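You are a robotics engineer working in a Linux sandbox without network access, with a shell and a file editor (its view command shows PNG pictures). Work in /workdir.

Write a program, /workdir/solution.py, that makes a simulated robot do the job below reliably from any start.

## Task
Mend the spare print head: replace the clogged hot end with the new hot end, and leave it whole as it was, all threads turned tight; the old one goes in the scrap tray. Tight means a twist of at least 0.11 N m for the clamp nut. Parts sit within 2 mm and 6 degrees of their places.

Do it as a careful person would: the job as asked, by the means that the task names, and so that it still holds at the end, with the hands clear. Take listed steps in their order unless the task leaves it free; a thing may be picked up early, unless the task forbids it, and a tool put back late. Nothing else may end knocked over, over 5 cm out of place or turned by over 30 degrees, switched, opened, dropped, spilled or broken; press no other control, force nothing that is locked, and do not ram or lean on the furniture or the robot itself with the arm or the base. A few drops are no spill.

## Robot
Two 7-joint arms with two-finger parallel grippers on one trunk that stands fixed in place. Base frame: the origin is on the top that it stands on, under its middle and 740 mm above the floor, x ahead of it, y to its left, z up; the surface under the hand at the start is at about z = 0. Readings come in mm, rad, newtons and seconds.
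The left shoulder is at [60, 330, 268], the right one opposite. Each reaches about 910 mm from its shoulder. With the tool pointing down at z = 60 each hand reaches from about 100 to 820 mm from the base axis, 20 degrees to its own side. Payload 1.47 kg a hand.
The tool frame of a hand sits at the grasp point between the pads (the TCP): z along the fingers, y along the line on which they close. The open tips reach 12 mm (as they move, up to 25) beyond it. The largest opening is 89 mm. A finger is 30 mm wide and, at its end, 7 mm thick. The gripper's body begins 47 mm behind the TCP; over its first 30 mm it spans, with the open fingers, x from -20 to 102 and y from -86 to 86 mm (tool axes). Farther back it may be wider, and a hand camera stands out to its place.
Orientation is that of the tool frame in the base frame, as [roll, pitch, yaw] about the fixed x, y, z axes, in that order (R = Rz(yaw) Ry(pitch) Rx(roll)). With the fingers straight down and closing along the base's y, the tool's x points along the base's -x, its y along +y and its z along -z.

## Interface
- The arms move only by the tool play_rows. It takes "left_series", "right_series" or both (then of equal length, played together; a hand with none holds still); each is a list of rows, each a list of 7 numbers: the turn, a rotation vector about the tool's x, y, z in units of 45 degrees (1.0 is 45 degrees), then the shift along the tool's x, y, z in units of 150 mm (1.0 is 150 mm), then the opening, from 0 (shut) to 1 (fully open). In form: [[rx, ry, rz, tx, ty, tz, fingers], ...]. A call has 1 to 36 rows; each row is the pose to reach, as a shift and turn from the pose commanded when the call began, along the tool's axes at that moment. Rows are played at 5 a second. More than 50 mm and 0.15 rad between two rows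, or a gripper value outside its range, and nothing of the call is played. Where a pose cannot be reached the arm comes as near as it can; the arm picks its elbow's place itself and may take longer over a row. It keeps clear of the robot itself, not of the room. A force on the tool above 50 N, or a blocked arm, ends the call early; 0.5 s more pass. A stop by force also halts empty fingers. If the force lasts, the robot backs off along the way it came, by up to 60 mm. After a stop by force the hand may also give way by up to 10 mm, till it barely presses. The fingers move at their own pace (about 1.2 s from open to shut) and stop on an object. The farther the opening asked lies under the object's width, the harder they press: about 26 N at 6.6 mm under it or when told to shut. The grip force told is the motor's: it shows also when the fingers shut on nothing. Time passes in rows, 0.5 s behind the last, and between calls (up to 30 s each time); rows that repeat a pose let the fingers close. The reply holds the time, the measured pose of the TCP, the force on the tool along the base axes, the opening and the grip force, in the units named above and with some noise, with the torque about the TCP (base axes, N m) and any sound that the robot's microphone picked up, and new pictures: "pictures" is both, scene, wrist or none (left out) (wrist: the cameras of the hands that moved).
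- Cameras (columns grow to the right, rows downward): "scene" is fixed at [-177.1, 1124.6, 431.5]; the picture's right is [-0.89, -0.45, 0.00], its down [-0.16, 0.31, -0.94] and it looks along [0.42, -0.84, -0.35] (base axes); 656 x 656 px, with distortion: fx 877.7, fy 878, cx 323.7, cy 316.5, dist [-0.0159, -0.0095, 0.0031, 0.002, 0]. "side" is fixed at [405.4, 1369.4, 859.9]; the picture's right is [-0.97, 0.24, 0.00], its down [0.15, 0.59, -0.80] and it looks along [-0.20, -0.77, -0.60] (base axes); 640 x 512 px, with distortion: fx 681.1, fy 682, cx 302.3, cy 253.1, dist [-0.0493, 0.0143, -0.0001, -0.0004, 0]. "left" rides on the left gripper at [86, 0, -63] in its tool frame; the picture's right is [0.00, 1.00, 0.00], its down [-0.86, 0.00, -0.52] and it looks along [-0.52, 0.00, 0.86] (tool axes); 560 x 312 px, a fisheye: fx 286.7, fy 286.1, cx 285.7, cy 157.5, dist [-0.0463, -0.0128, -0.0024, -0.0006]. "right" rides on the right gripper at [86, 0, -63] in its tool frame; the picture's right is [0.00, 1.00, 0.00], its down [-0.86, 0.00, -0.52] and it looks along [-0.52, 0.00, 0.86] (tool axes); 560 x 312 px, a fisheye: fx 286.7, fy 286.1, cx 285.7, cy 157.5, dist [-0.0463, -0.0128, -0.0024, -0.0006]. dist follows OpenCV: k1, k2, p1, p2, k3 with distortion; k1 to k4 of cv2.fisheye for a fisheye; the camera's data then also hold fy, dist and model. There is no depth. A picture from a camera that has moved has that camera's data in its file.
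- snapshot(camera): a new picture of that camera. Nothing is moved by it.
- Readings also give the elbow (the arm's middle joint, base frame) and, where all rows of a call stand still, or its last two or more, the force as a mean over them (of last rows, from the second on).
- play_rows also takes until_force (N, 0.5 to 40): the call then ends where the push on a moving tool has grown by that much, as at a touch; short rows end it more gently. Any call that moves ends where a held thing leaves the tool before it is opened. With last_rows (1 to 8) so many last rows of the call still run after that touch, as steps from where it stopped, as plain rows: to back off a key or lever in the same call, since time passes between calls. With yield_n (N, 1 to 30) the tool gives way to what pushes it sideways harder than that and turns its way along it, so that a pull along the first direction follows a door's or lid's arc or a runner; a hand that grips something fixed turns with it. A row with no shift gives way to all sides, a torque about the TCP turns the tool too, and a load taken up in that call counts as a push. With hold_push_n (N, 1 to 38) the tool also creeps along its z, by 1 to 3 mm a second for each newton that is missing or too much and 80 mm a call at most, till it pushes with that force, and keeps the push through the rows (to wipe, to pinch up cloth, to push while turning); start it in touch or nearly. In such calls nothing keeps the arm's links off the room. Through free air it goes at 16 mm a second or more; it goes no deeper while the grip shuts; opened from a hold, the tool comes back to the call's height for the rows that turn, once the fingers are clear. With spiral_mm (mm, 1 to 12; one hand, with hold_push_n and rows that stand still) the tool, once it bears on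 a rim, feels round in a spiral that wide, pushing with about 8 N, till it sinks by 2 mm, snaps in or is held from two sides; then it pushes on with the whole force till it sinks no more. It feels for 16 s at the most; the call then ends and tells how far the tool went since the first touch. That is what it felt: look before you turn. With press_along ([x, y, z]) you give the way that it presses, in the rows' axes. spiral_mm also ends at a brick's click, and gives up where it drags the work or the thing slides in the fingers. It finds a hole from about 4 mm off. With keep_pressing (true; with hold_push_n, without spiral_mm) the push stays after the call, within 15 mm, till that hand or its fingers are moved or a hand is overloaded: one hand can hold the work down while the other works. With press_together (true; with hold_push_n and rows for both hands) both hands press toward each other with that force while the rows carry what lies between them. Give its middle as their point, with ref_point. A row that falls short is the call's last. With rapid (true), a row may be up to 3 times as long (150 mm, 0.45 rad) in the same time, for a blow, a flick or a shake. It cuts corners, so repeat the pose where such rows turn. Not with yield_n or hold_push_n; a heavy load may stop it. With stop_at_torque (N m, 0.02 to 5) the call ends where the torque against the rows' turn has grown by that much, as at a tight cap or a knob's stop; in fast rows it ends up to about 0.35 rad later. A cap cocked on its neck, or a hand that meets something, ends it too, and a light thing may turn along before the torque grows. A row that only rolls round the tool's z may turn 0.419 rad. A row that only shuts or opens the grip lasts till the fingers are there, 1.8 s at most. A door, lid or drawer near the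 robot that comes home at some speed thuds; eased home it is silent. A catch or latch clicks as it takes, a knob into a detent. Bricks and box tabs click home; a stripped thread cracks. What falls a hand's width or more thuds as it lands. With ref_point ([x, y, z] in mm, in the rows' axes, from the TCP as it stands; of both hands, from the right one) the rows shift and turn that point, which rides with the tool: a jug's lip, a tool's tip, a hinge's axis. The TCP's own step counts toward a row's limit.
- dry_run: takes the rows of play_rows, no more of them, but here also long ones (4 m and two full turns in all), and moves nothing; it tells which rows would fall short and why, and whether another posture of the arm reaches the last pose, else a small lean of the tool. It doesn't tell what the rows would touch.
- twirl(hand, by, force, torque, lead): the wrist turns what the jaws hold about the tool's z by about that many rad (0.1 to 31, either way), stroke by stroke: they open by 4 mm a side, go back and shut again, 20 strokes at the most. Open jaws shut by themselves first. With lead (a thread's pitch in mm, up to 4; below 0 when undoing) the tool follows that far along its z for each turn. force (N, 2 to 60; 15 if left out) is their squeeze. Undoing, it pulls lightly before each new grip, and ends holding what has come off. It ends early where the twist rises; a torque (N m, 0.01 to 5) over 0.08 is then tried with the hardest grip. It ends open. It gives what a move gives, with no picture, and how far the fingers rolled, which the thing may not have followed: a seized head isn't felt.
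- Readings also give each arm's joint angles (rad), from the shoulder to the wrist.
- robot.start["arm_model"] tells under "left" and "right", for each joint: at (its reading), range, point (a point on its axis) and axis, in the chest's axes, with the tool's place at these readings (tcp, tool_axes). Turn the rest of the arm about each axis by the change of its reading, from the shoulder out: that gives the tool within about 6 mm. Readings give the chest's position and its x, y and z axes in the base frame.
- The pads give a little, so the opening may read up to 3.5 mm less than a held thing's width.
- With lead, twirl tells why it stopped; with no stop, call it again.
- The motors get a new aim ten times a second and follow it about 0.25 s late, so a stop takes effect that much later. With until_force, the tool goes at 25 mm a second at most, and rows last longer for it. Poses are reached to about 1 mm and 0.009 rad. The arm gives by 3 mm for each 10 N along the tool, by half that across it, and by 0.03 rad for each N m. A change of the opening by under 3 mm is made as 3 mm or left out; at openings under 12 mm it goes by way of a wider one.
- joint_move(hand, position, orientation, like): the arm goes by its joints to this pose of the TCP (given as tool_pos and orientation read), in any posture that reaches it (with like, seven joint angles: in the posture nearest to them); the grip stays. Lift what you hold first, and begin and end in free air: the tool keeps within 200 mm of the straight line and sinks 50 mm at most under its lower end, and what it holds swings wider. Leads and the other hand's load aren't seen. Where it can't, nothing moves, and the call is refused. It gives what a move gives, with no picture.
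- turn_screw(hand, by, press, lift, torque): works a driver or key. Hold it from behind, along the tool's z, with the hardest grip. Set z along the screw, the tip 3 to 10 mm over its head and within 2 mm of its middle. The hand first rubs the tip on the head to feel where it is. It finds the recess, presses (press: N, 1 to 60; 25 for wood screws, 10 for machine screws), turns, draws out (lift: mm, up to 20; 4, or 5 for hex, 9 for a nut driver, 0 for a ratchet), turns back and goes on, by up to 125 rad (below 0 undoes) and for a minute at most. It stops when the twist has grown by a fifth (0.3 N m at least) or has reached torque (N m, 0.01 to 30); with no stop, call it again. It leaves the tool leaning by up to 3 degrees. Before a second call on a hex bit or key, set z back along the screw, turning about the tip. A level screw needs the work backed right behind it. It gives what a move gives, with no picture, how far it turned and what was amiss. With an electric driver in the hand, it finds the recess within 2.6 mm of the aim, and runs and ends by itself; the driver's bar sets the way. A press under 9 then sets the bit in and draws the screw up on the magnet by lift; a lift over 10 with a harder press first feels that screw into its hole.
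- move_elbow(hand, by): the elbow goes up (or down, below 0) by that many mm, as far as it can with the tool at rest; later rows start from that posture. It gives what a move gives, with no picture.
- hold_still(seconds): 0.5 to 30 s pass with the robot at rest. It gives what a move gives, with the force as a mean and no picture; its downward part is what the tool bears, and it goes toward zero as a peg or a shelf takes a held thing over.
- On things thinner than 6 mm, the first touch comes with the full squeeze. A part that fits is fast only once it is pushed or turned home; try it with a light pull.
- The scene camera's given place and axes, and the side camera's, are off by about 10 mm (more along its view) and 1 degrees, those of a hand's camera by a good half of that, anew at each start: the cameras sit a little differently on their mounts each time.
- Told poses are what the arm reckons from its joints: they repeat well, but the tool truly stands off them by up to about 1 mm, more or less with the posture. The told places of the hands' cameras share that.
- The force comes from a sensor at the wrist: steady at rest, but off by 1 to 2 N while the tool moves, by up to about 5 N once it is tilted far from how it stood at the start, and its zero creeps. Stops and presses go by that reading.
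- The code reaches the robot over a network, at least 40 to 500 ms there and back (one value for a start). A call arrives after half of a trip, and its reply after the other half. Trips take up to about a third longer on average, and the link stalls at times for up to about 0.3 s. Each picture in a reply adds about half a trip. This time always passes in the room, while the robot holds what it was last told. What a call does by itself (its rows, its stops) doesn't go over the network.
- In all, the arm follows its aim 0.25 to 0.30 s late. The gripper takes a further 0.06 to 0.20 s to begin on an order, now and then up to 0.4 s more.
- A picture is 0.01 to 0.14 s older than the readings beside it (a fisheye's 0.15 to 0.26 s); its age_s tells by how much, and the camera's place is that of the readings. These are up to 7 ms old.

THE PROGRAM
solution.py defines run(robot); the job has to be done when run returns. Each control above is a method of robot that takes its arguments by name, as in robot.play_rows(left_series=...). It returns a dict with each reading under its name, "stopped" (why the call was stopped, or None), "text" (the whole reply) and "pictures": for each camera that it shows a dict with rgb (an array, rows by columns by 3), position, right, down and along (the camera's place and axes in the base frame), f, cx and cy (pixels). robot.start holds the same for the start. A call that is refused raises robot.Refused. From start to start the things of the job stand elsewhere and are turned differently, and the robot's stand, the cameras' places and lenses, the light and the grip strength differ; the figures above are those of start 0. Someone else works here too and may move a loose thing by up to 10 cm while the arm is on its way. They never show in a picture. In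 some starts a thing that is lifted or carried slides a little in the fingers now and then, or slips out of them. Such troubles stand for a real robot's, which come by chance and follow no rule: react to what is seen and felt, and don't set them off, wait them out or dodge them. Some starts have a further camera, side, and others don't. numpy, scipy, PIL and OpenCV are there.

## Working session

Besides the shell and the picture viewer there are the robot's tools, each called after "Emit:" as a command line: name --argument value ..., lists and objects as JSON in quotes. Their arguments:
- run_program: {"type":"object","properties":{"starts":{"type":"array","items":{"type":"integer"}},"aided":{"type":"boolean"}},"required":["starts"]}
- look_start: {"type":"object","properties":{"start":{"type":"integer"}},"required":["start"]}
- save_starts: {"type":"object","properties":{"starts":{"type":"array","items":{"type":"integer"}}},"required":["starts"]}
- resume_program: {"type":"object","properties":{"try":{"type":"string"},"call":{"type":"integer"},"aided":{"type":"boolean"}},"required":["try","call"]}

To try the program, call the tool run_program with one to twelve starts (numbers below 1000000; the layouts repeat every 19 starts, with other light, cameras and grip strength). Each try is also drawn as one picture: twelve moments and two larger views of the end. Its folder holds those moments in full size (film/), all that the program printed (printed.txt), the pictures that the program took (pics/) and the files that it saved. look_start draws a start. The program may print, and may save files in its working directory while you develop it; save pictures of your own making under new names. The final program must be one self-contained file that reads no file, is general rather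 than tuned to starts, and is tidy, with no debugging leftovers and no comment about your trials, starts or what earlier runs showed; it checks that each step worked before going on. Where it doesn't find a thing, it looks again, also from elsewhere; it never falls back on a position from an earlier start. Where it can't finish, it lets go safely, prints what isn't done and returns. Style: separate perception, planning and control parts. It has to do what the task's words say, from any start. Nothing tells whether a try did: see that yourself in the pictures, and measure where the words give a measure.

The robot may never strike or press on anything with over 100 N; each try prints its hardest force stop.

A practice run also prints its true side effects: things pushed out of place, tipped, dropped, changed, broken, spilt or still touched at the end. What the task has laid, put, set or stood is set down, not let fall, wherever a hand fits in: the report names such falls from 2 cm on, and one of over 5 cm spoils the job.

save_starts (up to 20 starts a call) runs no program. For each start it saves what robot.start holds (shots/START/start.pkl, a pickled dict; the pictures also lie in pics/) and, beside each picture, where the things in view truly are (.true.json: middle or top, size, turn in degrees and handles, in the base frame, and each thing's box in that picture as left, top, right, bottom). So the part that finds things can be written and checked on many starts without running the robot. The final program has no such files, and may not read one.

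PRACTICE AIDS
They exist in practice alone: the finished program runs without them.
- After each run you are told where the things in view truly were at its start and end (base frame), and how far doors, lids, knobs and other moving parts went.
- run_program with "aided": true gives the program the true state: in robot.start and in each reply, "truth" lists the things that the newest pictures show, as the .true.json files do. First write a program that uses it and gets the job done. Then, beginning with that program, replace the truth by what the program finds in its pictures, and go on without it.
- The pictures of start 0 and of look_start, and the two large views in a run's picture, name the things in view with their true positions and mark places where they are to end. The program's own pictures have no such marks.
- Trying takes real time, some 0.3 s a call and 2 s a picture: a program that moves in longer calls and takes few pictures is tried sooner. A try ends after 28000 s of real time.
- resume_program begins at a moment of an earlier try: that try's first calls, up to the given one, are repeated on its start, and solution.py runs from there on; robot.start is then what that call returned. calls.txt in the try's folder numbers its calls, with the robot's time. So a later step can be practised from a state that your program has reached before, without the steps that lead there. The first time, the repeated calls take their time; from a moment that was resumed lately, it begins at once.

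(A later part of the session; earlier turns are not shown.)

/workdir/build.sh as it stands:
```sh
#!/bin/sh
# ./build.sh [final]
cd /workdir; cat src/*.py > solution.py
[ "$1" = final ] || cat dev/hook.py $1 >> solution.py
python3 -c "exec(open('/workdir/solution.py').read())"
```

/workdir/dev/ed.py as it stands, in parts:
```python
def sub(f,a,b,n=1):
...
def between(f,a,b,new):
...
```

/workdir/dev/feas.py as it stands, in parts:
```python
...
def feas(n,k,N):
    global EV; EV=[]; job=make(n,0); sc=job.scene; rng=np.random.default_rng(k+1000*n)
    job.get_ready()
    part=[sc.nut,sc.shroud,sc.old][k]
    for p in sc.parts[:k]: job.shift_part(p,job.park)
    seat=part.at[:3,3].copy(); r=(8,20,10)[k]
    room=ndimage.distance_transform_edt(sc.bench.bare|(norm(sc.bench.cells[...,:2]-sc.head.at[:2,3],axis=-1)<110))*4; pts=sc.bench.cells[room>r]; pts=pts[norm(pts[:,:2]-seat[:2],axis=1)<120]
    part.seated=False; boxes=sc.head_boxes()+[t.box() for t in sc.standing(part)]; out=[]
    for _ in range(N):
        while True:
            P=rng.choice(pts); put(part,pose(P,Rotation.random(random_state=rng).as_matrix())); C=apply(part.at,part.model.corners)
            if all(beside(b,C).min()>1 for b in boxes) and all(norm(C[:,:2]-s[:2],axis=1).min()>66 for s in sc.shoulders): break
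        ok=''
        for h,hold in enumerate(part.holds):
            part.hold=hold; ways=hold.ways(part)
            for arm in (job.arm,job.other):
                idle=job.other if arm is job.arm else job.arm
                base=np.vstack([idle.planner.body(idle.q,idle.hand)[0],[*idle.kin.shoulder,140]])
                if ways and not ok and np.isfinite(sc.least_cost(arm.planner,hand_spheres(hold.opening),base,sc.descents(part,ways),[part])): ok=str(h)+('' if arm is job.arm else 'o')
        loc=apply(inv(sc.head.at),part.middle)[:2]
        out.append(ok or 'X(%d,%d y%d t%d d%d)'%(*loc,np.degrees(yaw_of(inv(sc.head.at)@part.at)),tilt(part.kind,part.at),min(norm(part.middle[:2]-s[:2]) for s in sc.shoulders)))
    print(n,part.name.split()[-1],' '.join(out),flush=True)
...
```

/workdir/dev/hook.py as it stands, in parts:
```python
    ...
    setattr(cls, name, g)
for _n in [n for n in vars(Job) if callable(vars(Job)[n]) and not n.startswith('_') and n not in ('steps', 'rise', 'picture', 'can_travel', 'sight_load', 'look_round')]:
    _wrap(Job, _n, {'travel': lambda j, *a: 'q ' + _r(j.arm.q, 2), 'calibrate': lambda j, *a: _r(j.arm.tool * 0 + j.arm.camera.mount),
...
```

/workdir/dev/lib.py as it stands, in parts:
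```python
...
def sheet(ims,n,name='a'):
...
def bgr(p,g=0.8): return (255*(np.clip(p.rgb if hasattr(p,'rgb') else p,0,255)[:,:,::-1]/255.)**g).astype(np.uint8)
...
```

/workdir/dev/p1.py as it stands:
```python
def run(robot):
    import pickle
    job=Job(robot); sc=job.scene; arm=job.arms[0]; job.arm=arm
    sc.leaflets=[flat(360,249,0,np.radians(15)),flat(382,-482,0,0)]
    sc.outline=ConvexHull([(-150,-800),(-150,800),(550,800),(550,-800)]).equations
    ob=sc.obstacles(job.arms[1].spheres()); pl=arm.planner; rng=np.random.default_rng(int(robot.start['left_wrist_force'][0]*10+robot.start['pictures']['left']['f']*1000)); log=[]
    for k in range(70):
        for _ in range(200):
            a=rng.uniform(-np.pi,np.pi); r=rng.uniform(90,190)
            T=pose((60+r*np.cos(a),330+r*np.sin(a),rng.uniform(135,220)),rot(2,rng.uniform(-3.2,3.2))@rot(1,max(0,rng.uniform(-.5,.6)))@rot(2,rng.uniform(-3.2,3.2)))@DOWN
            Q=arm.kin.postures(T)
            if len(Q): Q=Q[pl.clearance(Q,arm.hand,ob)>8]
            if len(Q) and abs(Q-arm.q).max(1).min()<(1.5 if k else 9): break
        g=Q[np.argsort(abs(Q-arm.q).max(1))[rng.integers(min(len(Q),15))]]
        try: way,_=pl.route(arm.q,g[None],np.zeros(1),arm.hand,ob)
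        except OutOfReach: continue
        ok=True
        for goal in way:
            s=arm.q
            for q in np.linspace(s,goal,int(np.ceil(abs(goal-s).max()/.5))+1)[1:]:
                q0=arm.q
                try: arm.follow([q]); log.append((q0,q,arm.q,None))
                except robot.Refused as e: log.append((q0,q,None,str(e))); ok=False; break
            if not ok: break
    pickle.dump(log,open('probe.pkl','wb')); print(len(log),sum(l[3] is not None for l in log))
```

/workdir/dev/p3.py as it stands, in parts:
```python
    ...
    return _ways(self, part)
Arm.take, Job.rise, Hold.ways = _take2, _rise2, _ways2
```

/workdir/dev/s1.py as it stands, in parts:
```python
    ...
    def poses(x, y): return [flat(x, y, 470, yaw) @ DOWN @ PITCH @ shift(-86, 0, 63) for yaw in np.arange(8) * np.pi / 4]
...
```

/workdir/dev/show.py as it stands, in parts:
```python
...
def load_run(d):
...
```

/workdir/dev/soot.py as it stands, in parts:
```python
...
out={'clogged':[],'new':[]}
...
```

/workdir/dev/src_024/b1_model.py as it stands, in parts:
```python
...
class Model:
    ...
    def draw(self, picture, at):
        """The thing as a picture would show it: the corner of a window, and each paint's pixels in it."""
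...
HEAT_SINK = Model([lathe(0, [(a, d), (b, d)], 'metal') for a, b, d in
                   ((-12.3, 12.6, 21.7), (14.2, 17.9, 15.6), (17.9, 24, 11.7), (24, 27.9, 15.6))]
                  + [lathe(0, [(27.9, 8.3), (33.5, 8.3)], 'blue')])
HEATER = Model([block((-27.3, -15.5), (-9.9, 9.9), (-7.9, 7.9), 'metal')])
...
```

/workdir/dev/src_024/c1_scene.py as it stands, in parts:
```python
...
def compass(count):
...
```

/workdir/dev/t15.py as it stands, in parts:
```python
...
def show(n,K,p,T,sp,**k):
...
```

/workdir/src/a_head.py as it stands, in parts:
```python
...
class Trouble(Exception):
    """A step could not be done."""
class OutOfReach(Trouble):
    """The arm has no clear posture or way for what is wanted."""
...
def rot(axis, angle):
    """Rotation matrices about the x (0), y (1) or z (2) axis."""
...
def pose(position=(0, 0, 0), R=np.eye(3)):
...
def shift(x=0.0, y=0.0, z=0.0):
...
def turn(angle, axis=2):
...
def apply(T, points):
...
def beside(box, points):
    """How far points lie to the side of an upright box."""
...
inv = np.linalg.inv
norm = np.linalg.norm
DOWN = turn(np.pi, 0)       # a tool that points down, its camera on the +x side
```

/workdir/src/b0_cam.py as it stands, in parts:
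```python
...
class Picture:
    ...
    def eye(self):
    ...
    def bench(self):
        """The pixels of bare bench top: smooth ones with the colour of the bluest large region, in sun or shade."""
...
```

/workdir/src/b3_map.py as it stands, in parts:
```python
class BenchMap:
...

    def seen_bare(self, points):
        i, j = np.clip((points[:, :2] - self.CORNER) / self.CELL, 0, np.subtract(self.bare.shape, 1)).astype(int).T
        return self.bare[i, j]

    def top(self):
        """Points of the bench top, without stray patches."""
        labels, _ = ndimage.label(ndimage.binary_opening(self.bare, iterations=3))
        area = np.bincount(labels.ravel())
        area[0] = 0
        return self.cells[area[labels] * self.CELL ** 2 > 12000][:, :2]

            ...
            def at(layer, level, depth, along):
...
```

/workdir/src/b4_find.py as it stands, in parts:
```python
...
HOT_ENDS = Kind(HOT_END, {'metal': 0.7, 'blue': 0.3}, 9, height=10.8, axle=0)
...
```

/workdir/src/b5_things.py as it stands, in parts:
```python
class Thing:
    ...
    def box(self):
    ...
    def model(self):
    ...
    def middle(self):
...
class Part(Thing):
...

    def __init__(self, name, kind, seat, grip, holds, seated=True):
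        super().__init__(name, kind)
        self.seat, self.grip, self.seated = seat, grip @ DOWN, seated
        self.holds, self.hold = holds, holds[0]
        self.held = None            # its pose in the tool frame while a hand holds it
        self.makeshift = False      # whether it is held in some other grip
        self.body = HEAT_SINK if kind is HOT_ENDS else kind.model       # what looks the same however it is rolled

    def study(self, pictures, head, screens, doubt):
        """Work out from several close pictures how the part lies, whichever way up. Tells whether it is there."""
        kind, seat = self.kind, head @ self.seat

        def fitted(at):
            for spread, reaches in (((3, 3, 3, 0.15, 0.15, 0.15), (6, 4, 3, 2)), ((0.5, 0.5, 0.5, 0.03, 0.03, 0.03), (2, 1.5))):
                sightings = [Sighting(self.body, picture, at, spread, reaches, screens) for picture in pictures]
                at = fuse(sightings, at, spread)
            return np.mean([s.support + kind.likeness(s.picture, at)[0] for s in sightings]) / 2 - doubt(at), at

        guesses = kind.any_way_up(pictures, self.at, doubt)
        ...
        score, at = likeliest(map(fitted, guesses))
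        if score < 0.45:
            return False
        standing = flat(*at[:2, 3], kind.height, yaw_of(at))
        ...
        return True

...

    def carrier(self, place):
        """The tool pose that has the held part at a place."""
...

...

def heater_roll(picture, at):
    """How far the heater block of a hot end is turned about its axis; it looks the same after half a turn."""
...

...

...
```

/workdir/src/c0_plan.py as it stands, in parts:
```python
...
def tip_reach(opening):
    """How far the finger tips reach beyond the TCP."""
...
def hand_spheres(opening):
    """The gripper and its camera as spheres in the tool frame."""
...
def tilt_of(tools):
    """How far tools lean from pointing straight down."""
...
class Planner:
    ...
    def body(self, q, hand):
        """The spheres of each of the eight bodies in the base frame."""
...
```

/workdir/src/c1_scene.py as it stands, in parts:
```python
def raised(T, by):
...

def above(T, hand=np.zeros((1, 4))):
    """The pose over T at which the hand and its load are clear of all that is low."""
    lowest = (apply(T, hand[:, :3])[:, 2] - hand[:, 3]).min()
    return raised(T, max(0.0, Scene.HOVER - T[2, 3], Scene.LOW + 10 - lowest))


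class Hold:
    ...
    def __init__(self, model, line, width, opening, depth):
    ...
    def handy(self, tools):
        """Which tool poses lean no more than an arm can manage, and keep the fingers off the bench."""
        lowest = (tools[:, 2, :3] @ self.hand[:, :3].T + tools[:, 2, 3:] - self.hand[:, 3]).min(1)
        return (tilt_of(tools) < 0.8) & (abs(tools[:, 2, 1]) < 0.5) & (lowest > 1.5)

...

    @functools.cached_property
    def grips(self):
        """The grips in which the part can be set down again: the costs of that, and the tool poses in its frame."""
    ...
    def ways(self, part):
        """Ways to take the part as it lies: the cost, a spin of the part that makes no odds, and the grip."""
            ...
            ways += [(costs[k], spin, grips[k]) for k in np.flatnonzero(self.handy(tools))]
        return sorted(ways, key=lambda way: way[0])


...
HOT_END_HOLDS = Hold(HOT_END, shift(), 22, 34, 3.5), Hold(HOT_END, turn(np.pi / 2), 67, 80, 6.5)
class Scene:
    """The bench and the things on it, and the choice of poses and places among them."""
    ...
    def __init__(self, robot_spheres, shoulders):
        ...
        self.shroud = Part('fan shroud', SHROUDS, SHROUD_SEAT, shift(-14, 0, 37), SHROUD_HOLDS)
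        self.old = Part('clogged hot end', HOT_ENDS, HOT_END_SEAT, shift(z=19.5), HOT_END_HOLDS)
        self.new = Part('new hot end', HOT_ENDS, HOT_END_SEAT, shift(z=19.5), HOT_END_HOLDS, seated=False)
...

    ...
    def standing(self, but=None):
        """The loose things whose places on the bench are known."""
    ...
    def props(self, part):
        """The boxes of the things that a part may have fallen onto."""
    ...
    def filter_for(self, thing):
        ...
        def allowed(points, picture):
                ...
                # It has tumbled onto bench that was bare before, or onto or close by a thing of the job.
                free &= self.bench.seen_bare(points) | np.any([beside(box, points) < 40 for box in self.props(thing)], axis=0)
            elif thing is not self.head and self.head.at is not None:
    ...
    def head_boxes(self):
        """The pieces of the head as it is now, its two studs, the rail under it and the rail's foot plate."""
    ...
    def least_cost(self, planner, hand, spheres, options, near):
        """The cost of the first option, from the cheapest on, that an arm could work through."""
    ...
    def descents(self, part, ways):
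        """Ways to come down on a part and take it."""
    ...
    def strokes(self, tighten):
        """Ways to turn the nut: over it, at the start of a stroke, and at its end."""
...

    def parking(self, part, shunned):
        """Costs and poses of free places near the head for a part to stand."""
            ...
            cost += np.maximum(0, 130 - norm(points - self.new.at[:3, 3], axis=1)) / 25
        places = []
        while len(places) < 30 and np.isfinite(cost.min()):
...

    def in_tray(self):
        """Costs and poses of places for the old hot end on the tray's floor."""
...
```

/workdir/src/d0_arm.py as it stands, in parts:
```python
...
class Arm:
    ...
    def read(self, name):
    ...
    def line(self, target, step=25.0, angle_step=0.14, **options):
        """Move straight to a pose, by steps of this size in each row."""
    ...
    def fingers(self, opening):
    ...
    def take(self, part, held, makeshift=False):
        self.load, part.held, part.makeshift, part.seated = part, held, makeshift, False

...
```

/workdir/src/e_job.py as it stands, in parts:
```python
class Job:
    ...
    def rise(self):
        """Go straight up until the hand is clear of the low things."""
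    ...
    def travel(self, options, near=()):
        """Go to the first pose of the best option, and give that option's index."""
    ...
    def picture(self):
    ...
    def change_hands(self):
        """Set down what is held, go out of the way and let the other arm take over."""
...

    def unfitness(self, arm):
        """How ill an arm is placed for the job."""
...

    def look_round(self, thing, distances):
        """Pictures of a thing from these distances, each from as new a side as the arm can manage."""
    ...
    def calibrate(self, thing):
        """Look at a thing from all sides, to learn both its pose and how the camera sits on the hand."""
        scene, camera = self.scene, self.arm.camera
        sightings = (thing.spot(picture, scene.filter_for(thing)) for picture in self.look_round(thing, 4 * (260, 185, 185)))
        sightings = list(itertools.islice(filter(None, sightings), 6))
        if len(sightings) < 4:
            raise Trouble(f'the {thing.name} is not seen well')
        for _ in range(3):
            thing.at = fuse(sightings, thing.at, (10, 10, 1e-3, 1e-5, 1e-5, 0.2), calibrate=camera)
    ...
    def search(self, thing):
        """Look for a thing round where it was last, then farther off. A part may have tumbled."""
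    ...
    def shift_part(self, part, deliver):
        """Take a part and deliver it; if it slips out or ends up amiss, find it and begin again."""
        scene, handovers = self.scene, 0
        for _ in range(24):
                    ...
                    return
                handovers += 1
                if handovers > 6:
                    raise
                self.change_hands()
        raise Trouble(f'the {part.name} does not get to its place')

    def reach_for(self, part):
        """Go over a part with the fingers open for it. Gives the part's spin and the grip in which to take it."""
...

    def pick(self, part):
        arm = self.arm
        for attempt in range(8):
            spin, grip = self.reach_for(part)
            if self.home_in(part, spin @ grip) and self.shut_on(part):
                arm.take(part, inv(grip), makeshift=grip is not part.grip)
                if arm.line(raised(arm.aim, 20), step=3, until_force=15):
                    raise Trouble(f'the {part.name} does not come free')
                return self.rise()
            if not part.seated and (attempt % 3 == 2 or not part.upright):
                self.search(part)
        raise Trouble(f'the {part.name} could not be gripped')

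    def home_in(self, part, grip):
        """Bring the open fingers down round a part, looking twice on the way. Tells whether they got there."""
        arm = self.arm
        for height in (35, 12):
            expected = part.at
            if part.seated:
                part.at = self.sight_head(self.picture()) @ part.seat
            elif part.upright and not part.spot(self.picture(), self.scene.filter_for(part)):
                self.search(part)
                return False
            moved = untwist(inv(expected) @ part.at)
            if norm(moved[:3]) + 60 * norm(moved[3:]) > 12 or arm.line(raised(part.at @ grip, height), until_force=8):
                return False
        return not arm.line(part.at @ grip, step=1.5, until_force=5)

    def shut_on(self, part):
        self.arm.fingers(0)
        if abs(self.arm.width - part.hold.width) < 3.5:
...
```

```bash
cd /workdir; cat >> dev/soot.py <<'E'
for k,v in out.items(): print(k,' '.join('%.2f/%.2f'%x[:2] for x in sorted(v) if ',' in x[3]))
for k,v in out.items(): print(k,[('%.2f/%.2f'%x[:2],*x[2:]) for x in (sorted(v)[-6:] if k=='clogged' else sorted(v)[:6])])
E
python3 dev/soot.py | tail -4; python3 - <<'E'
exec(open('/workdir/dev/show.py').read().split("if __name__")[0])
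ims=[]
for d,ks in (('028_start133',(69,79,91)),('028_start146',(27,28,29))):
    P,D=load_run(d)
    for k in ks: ims.append(bgr(P[k]).copy())
sheet(ims,3)
E
grep -v "travel\|^ *#\|spot\|sight_head\|home_in\|reach_for\|shut_on\|confirm" runs/028_start133/log.txt | sed -n '/DROP/,$p' | sed 's/\[\[,([^)]*)\]\]//; s/(229.[^)]*)//' | cut -c1-150 | head -70
```

```text
clogged -1.03/0.36 -0.98/0.48 -0.98/0.34 -0.97/0.27 -0.96/0.33 -0.95/0.50 -0.93/0.25 -0.93/0.26 -0.92/0.34 -0.91/0.39 -0.90/0.44 -0.85/0.39 -0.85/0.36 -0.84/0.43 -0.82/0.40 -0.80/0.36 -0.80/0.36 -0.79/0.74 -0.78/0.34 -0.77/0.38 -0.77/0.34 -0.75/0.60 -0.72/0.21 -0.70/0.43 -0.70/0.38 -0.70/0.26 -0.70/0.22 -0.70/0.18 -0.69/0.32 -0.69/0.26 -0.68/0.27 -0.67/0.24 -0.67/0.23 -0.65/0.20 -0.64/0.31 -0.64/0.35 -0.62/0.19 -0.57/0.17 -0.48/0.35
new -0.24/0.03 -0.22/0.07 -0.10/0.03 0.08/0.12 0.10/0.08 0.11/0.11 0.14/0.06 0.23/0.06 0.29/0.07
clogged [('-0.39/0.11', 'start108', 'pic40'), ('-0.32/0.18', 'start143', 'pic31'), ('-0.31/0.45', 'start138', 'pic40'), ('-0.29/0.12', 'start108', 'pic34'), ('-0.25/0.01', 'start133', 'pic91'), ('0.09/0.37', 'start138', 'pic41')]
new [('-0.24/0.03', 'start104', 'pic37,pic38,pic39'), ('-0.22/0.07', 'start120', 'pic30,pic31,pic32'), ('-0.18/1.20', 'start121', 'pic13'), ('-0.10/0.29', 'start104', 'pic35'), ('-0.10/0.03', 'start101', 'pic30,pic31,pic32'), ('-0.04/0.13', 'start97', 'pic27')]
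  DROP clogged hot end from 101
 search clogged_end -> None 
   study clogged_end -> False 
    study [pic27,pic28,pic29]    -> False (287.34 185.63 10.80 | 0.0 0.0 156.4) up 0 seat 0 score 0.33
   study clogged_end -> False 
    study [pic30,pic31,pic32]    -> False (225.38 309.01 10.80 | 0.0 0.0 180.0) up 0 seat 0 score 0.20
   study clogged_end -> False 
    study [pic33,pic34,pic35]    -> False (226.50 429.59 10.80 | 0.0 0.0 177.1) up 0 seat 0 score 0.22
   study clogged_end -> False 
    study [pic37,pic38,pic39]    -> False (283.51 206.60 10.80 | 0.0 0.0 -84.3) up 0 seat 0 score 0.32
   study clogged_end -> False 
    study [pic40,pic41,pic42]    -> False (246.53 401.63 10.80 | 0.0 0.0 -87.1) up 0 seat 0 score 0.31
   study clogged_end -> False 
    study [pic43,pic44]    -> False (-36.80 31.03 10.80 | 0.0 0.0 -170.7) up 0 seat 0 score 0.22
   study clogged_end -> False 
    study [pic46,pic47,pic48]    -> False (216.00 307.94 10.80 | 0.0 0.0 180.0) up 0 seat 0 score 0.19
   study clogged_end -> False 
    study [pic49,pic50,pic51]    -> False (343.71 488.57 10.80 | 0.0 0.0 60.0) up 0 seat 0 score 0.26
   study clogged_end -> False 
    study [pic52,pic53]    -> False (138.85 284.29 10.80 | 0.0 0.0 -152.9) up 0 seat 0 score 0.18
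   study clogged_end -> False 
    study [pic55,pic56,pic57]    -> False (228.78 431.03 10.80 | 0.0 0.0 171.4) up 0 seat 0 score 0.28
   study clogged_end -> False 
    study [pic58,pic59,pic60]    -> False (243.19 429.79 10.80 | 0.0 0.0 -9.3) up 0 seat 0 score 0.18
   study clogged_end -> False 
    study [pic61,pic62,pic63]    -> False (9.64 -35.87 10.80 | 0.0 0.0 -87.1) up 0 seat 0 score 0.21
   study clogged_end -> True 
    study [pic65,pic66,pic67]    -> True (58.46 483.97 10.80 | 0.0 0.0 81.0) up 1 seat 0 score 0.57
 pick clogged_end !! Slipped('practice')
  carry_over clogged_end [36] [scrap_tray] -> (228.95 570.11 14.80 | 0.0 0.0 92.7) 
  DROP clogged hot end from 80
 search clogged_end -> None 
   study clogged_end -> True 
    study [pic71,pic72,pic73]    -> True (238.55 600.19 15.72 | -156.3 -2.9 60.0) up 0 seat 0 score 0.56
 pick clogged_end -> None 
 park clogged_end -> True 
  carry_over clogged_end [720] -> (80.00 592.54 10.76 | 0.0 0.0 90.0) 
  set_down clogged_end (80.00 592.54 10.76 | 0.0 0.0 90.0) 45 -> True 
   lower (80.00 592.54 32.48 | -180.0 0.0 -90.0) 9 4 -> 1.92 
  search clogged_end -> None 
    study clogged_end -> True 
     study [pic75,pic76,pic77]    -> True (71.85 590.84 10.80 | 0.0 0.0 88.6) up 1 seat 0 score 0.57
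 pick clogged_end !! Slipped('the clogged hot end slipped out of the fingers')
 search clogged_end -> None 
   study clogged_end -> True 
    study [pic81,pic82,pic83]    -> True (60.82 643.67 10.80 | 0.0 0.0 91.7) up 1 seat 0 score 0.60
 pick clogged_end -> None 
   search clogged_end -> None 
     study clogged_end -> True 
      study [pic87,pic88,pic89]    -> True (47.84 559.77 10.80 | 0.0 0.0 84.7) up 1 seat 0 score 0.57
 scrap clogged_end -> True 
  carry_over clogged_end [36] [scrap_tray] -> (228.95 570.11 14.80 | 0.0 0.0 92.7) 
  sits_well pic92 -> True 
   measure_held pic92 -> True [-0.01, -0.49, -0.05, 0.0, -0.0, -0.42] sup 0.28
  set_down clogged_end (230.88 571.68 14.80 | 0.0 0.0 92.7) -> True 
   lower (230.38 571.66 34.35 | 180.0 0.0 93.2) 9 4 -> 0.35 
shift_part new_end  -> None 
 pick new_end -> None 
 park new_end -> True 
  carry_over new_end [720] -> (332.35 302.35 10.76 | 0.0 0.0 -135.0) 
  set_down new_end (332.35 302.35 10.76 | 0.0 0.0 -135.0) 45 -> True 
   lower (332.35 302.35 23.83 | 180.0 -0.0 -45.0) 9 4 -> 0.57 
  search new_end -> None 
    study new_end -> True 
     study [pic97,pic98,pic99]    -> True (335.17 301.55 10.80 | 0.0 0.0 -135.6) up 1 seat 0 score 0.68
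 pick new_end -> None 
 fit_hot_end new_end -> True 
  seat new_end -> None 
   carry_over new_end [[0,(209.02 369.61 44.00 | 0.0 0.0 -0.2)]] [print_head] -> (209.02 369.61 44.00 | 0.0 0.0 -0.2) 
   sits_well pic102 -> True 
```

View /workdir/v/a.png

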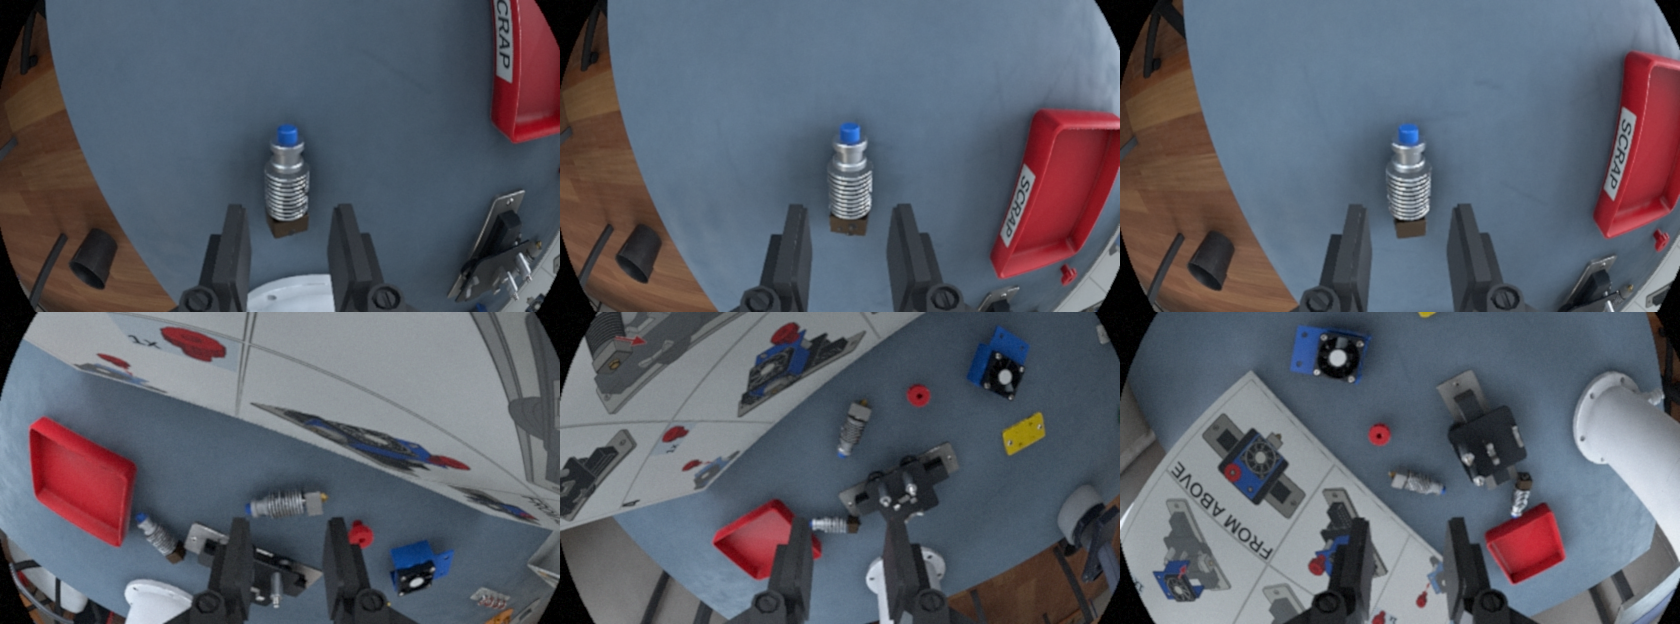

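```bash
cd /workdir; python3 - <<'E'
exec(open('/workdir/dev/ed.py').read())
# --- twin check
sub('b5_things.py',"""    def __init__(self, name, kind, seat, grip, holds, seated=True):
        super().__init__(name, kind)
        self.seat, self.grip, self.seated = seat, grip @ DOWN, seated
""","""    def __init__(self, name, kind, seat, grip, holds, seated=True, burnt=False):
        super().__init__(name, kind)
        self.seat, self.grip, self.seated, self.burnt = seat, grip @ DOWN, seated, burnt
""")
sub('b5_things.py',"""        self.body = HEAT_SINK""","""        self.misses = []            # tool poses at which the fingers did not get it
        self.body = HEAT_SINK""")
sub('b5_things.py',"        if score < 0.45:\n","        if score < 0.45 or kind is HOT_ENDS and looks_burnt(pictures, at) != self.burnt:\n")
sub('b5_things.py',"""    def carrier(self, place):""","""    def missed_twice(self, tool):
        gaps = [tool - miss for miss in self.misses]
        return sum(norm(gap[:3, 3]) < 12 and norm(gap[:3, :3]) < 0.4 for gap in gaps) > 1

    def carrier(self, place):""")
sub('b5_things.py',"def heater_roll(",'''def looks_burnt(pictures, at):
    """Tells whether the heater block of a hot end is much darker and browner than its heat sink."""
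    def tarnish(model):
        colours = np.vstack([picture.colours(model, at, 'metal') for picture in pictures])
        red, green, blue = np.log(np.median(colours, axis=0) + 8) if len(colours) else np.full(3, np.nan)
        return red - blue - (red + green + blue) / 3

    return bool(tarnish(HEATER) - tarnish(HEAT_SINK) > 0.52)


def heater_roll(''')
sub('b0_cam.py',"""    @functools.cached_property
    def open_view(self):""",'''    def colours(self, model, at, paint):
        """The colours of the pixels well inside where a model has this paint."""
        corner, masks = model.draw(self, at)
        inside = cv2.warpAffine(cv2.erode(masks[paint].astype(np.uint8), np.ones((3, 3))),
                                np.c_[np.eye(2), corner], self.open_view.shape[::-1])
        return self.rgb[self.open_view & (inside > 0)]

    @functools.cached_property
    def open_view(self):''')
sub('c1_scene.py',"shift(z=19.5), HOT_END_HOLDS)","shift(z=19.5), HOT_END_HOLDS, burnt=True)")
# --- misses
sub('c1_scene.py',"        return sorted(ways, key=lambda way: way[0])\n","        return sorted((way for way in ways if not part.missed_twice(part.at @ way[1] @ way[2])), key=lambda way: way[0])\n")
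sub('d0_arm.py',"self.load, part.held, part.makeshift, part.seated = part, held, makeshift, False","self.load, part.held, part.makeshift, part.seated, part.misses = part, held, makeshift, False, []")
between('e_job.py',"    def pick(self","    def home_in(",'''    def pick(self, part):
        arm = self.arm
        for attempt in range(8):
            spin, grip = self.reach_for(part)
            if self.home_in(part, spin @ grip) and self.shut_on(part):
                arm.take(part, inv(grip), makeshift=grip is not part.grip)
                if arm.line(raised(arm.aim, 20), step=3, until_force=15):
                    raise Trouble(f'the {part.name} does not come free')
                return self.rise()
            if not part.seated:
                part.misses.append(part.at @ spin @ grip)
                if attempt % 3 == 2 or not part.upright:
                    self.search(part)
        raise OutOfReach(f'the {part.name} could not be gripped')

    def sweep(self, part):
        """Push a loose part out of a tight corner with the shut fingers. Tells whether the arm found a way to try that."""
        arm, options = self.arm, self.scene.sweeps(part)
        self.rise()
        arm.fingers(0)
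        try:
            _, start, end = options[self.travel(options, [part])][1]
        except OutOfReach:
            return False
        if not arm.line(start, until_force=4):
            arm.line(end, until_force=5)
        self.search(part)
        return True

''')
sub('e_job.py',"""                handovers += 1
                if handovers > 6:
                    raise
                self.change_hands()
""","""                setbacks += 1
                if setbacks > 8:
                    raise
                if part not in scene.standing() or self.could_take(self.other, part) or not self.sweep(part):
                    self.change_hands()
""")
sub('e_job.py',"scene, handovers = self.scene, 0","scene, setbacks = self.scene, 0")
between('e_job.py',"    def unfitness(self","    def look_round(",'''    def effort(self, arm, part, options, near):
        """What it would cost an arm to work through one of these options with its fingers open for a part."""
        idle = self.arms[arm is self.arms[0]]
        base = np.vstack([idle.planner.body(idle.q, idle.hand)[0], [*idle.kin.shoulder, 140]])
        return self.scene.least_cost(arm.planner, hand_spheres(part.hold.opening), base, options, [near])

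    def unfitness(self, arm):
        """How ill an arm is placed for the job."""
        scene = self.scene

        def taking(part, near):
            return self.effort(arm, part, scene.descents(part, part.hold.ways(part)[:5]), near)

        total = self.effort(arm, scene.nut, scene.strokes(False), scene.head)
        total += taking(scene.shroud, scene.head) + taking(scene.old, scene.head)
        if scene.new.at is not None:
            total += min(6, taking(scene.new, scene.new))
        if scene.tray.at is not None:
            options = [(cost, [above(at @ scene.old.grip), at @ scene.old.grip]) for cost, at in scene.in_tray()]
            total += min(15, self.effort(arm, scene.old, options, scene.tray))
        return total + abs(norm(scene.head.at[:2, 3] - arm.kin.shoulder[:2]) - 400) / 200

    def could_take(self, arm, part):
        """Tells whether an arm has a way to grip a loose part."""
        return any(np.isfinite(self.effort(arm, part, self.scene.descents(part, part.hold.ways(part)), part))
                   for part.hold in part.holds)

''')
# --- calibration keeps the known pose when it fails
sub('e_job.py',"""        scene, camera = self.scene, self.arm.camera
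""","""        scene, camera, believed = self.scene, self.arm.camera, thing.at
""")
sub('e_job.py',"""        if len(sightings) < 4:
""","""        if len(sightings) < 4:
            thing.at = believed
""")
# --- sweeps
between('c1_scene.py',"    def parking(self","        places = []",'''    def room(self, part, points):
        """How far points are from all that is neither bare bench nor this part."""
        boxes = [thing.box() for thing in self.standing(part)] + self.head_boxes()
        return np.min([self.bench.room(points)] + [beside(box, points) for box in boxes], axis=0)

    def crowding(self, points):
        """The cost of working at points close to an arm's base."""
        return sum(np.maximum(0, 240 - norm(points[:, :2] - shoulder[:2], axis=1)) / 25 for shoulder in self.shoulders)

    def sweeps(self, part):
        """Ways to push a part into the open with the shut fingers: over the start, behind the part, and at the end."""
        hand, corners, options = hand_spheres(0), apply(part.at, part.model.corners), []
        boxes = [thing.box() for thing in self.standing(part)] + self.head_boxes()
        leans = [(0, shift())] + [(lean, turn(a) @ turn(lean, 1) @ turn(-a)) for lean in (0.35, 0.7) for a in compass(8)]
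        for way in rot(2, compass(12))[..., 0]:
            goal = part.middle[None] + 70 * way
            path = np.vstack([corners + k * way for k in range(10, 71, 15)])
            room = self.room(part, goal)[0]
            if room < 8 or min(beside(box, path).min() for box in boxes) == 0:
                continue
            behind = part.middle + way * (((corners - part.middle) @ way).min() - 19)
            for (lean, leaning), yaw in itertools.product(leans, compass(8)):
                start = pose(behind) @ leaning @ turn(yaw) @ DOWN @ shift(z=-tip_reach(0))
                start = raised(start, 5 - lowest(start, hand))
                cost = self.crowding(goal)[0] + max(0, 60 - room) / 15 + 2 * lean
                options.append((cost, [above(start, hand), start, pose(80 * way) @ start]))
        return options

    def parking(self, part, shunned):
        """Costs and poses of free places near the head for a part to stand."""
        points = self.bench.cells[::5, ::5].reshape(-1, 3)
        room = np.min([self.room(part, points)] + [norm(points[:, :2] - point, axis=1) for point in shunned], axis=0)
        spare = room - (32 if part is self.nut else 50)
        cost = norm(points - self.head.at[:3, 3], axis=1) / 70 + self.crowding(points)
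        cost += np.where(spare < 0, np.inf, np.maximum(0, 25 - spare) / 15)
        if part is not self.new:
            cost += np.maximum(0, 130 - norm(points - self.new.at[:3, 3], axis=1)) / 25
''')
sub('c1_scene.py','''def above(T, hand=np.zeros((1, 4))):
    """The pose over T at which the hand and its load are clear of all that is low."""
    lowest = (apply(T, hand[:, :3])[:, 2] - hand[:, 3]).min()
    return raised(T, max(0.0, Scene.HOVER - T[2, 3], Scene.LOW + 10 - lowest))
''','''def lowest(tools, hand):
    """The height of a hand's lowest point at these tool poses."""
    return (tools[..., 2, :3] @ hand[:, :3].T + tools[..., 2, 3:] - hand[:, 3]).min(-1)


def above(T, hand=np.zeros((1, 4))):
    """The pose over T at which the hand and its load are clear of all that is low."""
    return raised(T, max(0.0, Scene.HOVER - T[2, 3], Scene.LOW + 10 - lowest(T, hand)))
''')
sub('c1_scene.py',"""        lowest = (tools[:, 2, :3] @ self.hand[:, :3].T + tools[:, 2, 3:] - self.hand[:, 3]).min(1)
        return (tilt_of(tools) < 0.8) & (abs(tools[:, 2, 1]) < 0.5) & (lowest > 1.5)""","""        return (tilt_of(tools) < 0.8) & (abs(tools[:, 2, 1]) < 0.5) & (lowest(tools, self.hand) > 1.5)""")
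between('b3_map.py',"    def seen_bare(","    def top(",'''    def room(self, points):
        """How far points are from the nearest cell that is not seen bare."""
        i, j = np.clip((points[:, :2] - self.CORNER) / self.CELL, 0, np.subtract(self.bare.shape, 1)).astype(int).T
        return ndimage.distance_transform_edt(self.bare)[i, j] * self.CELL

''')
sub('c1_scene.py',"free &= self.bench.seen_bare(points) | np.any([beside(box, points) < 40 for box in self.props(thing)], axis=0)",
 "free &= np.any([self.bench.room(points) > 0] + [beside(box, points) < 40 for box in self.props(thing)], axis=0)")
E
python3 - <<'E'
s=open('/workdir/dev/feas.py').read()
s=s.replace("        loc=apply","""        if not ok:
            t0=time.time(); opts=sc.sweeps(part)
            for arm in (job.arm,job.other):
                idle=job.other if arm is job.arm else job.arm
                base=np.vstack([idle.planner.body(idle.q,idle.hand)[0],[*idle.kin.shoulder,140]])
                if not ok and np.isfinite(sc.least_cost(arm.planner,hand_spheres(0),base,opts,[part])): ok='S'+('' if arm is job.arm else 'o')+'%.0f'%(time.time()-t0)
        loc=apply""").replace("'X(%d,%d y%d t%d d%d)'%(*loc","'X%d(%d,%d y%d t%d d%d)'%(len(opts),*loc")
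open('/workdir/dev/feas.py','w').write(s)
E
time OMP_NUM_THREADS=1 timeout 570 python3 dev/feas.py [2,1,0] 30 16 5 7 0
```

```text
16 end X0(54,8 y-131 t0 d224) 0 S2 0 S6 1 0 S1 0 0 0 0 1 0 0 So13 0 0 0 0 0 0 0 0 0 0 0 0 0 1
7 end X0(38,54 y106 t0 d305) 0 0 1 0 0 X136(79,14 y-66 t0 d264) 1 X136(84,37 y-75 t0 d288) 0 0 X0(36,83 y101 t0 d327) 0 0 0 0 0 0 0 0 0 X272(84,50 y87 t89 d301) 0 0 1 0 0 0 0 0
5 end 0 0 S0 X544(-117,3 y59 t0 d77) 0 0 0 0 S2 0 0 0 1 X544(-92,2 y-98 t0 d96) S0 S3 0 0 0 0 S6 0 0 X680(-97,91 y114 t0 d79) 0 0 0 0 0 1
16 shroud 0 0 S1 0 1 0 1 S4 0 0 0 S2 X272(-71,46 y-164 t179 d104) S0 S3 0 S0 X272(-53,52 y-34 t90 d124) 0 0 0 0 0 1 0 0 0 S0 S1 1
0 end 1 0 0 0 0 0 0 0 0 1 0 0 0 0 0 0 0 0 X952(-147,38 y170 t0 d81) S1 0 0 1 0 0 0 0 0 0 S0
7 shroud 1 0 0 0 1 0 0 0 X272(-58,54 y-45 t90 d327) 1 S0 0 0 0 X0(56,43 y-79 t179 d293) 0 1 X0(142,11 y28 t46 d274) 0 X0(77,20 y-26 t90 d270) X136(67,45 y66 t90 d295) 0 0 S0 1 1 0 0 1 0
5 shroud S0 1 1 0 X272(-81,29 y171 t90 d93) 1 0 1 0 1 0 S0 1 0 1 S0 1 S0 S0 0 0 1 0 S0 1 0 0 0 1 0
0 shroud 0 1 0 1 1 1 0 0 S2 0 1 0 0 S1 0 1 0 1 1 1 0 0 1 1 0 S0 0 0 1 0
16 nut 0 0 0 1 1 0 0 0 0 0 X816(-85,17 y99 t179 d85) 0 0 0 0 0 0 S0 0 0 1 0 1 0 S4 0 0 1 1 0
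5 nut X544(-80,40 y131 t68 d91) 0 0 0 0 0 0 0 0 0 0 0 0 S2 0 1 1 0 1 0 0 0 1 S3 1 0 1 0 0 1
7 nut 0 1 0 0 0 0 1 0 0 0 X272(61,42 y157 t89 d292) 1 0 0 X272(44,51 y-161 t89 d301) 0 1 X136(46,22 y111 t179 d272) X272(60,54 y2 t68 d304) X272(66,57 y170 t68 d307) 0 0 X544(108,16 y48 t68 d270) X272(62,90 y106 t68 d319) 0 0 0 X136(90,50 y-30 t89 d302) 0 0
0 nut 0 1 0 0 0 0 1 0 0 0 S1 0 0 1 X816(-93,-23 y38 t68 d78) 1 0 0 0 0 S2 0 1 1 0 0 0 0 0 0
real	5m20.876s
user	10m18.065s
sys	0m4.019s
```

```bash
cd /workdir; sed -i 's/Arm.take, Job.rise, Hold.ways = _take2, _rise2, _ways2/Arm.take, Job.rise = _take2, _rise2/' dev/p3.py; sed -i "s/'sight_load', 'look_round')\]/'sight_load', 'look_round', 'effort')]/" dev/hook.py; ./build.sh dev/p3.py; rm -rf runs/026_*; time OMP_NUM_THREADS=1 timeout 550 python3 dev/sim.py [0] 2>&1 | cut -c1-150
```

```text
multiprocessing.pool.RemoteTraceback: 
"""
Traceback (most recent call last):
  File "/workdir/dev/sim.py", line 88, in f
    def f(a): sim(*a)
              ~~~^^^^
  File "/workdir/dev/sim.py", line 82, in sim
    for k,(name,step) in enumerate(job.steps()): EV.append('|'); step()
                                                                 ~~~~^^
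  File "/workdir/src/e_job.py", line 17, in <lambda>
    ('take off the clamp nut', lambda: self.shift_part(scene.nut, self.park)),
                                       ~~~~~~~~~~~~~~~^^^^^^^^^^^^^^^^^^^^^^
  File "/workdir/src/e_job.py", line 232, in shift_part
    elif deliver(part):
         ~~~~~~~^^^^^^
  File "/workdir/src/e_job.py", line 341, in park
    self.search(part)
    ~~~~~~~~~~~^^^^^^
  File "/workdir/src/e_job.py", line 192, in search
    places = [at for at in scene.candidates(thing, [self.picture()], last)
                           ~~~~~~~~~~~~~~~~^^^^^^^^^^^^^^^^^^^^^^^^^^^^^^^
  File "/workdir/dev/sim.py", line 77, in <lambda>
    sc.candidates=lambda t,p,a=None:[at[t]]
                                     ~~^^^
KeyError: <__main__.Part object at 0x7f55ebc82cf0>
"""

The above exception was the direct cause of the following exception:

Traceback (most recent call last):
  File "/workdir/dev/sim.py", line 90, in <module>
    with multiprocessing.Pool(2) as P: P.map(f,[(n,s) for n in ns for s in seeds],1)
                                       ~~~~~^^^^^^^^^^^^^^^^^^^^^^^^^^^^^^^^^^^^^^^^
KeyError: <__main__.Part object at 0x7f55ebc82660>
real	2m58.917s
user	5m27.037s
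sys	0m5.186s
```

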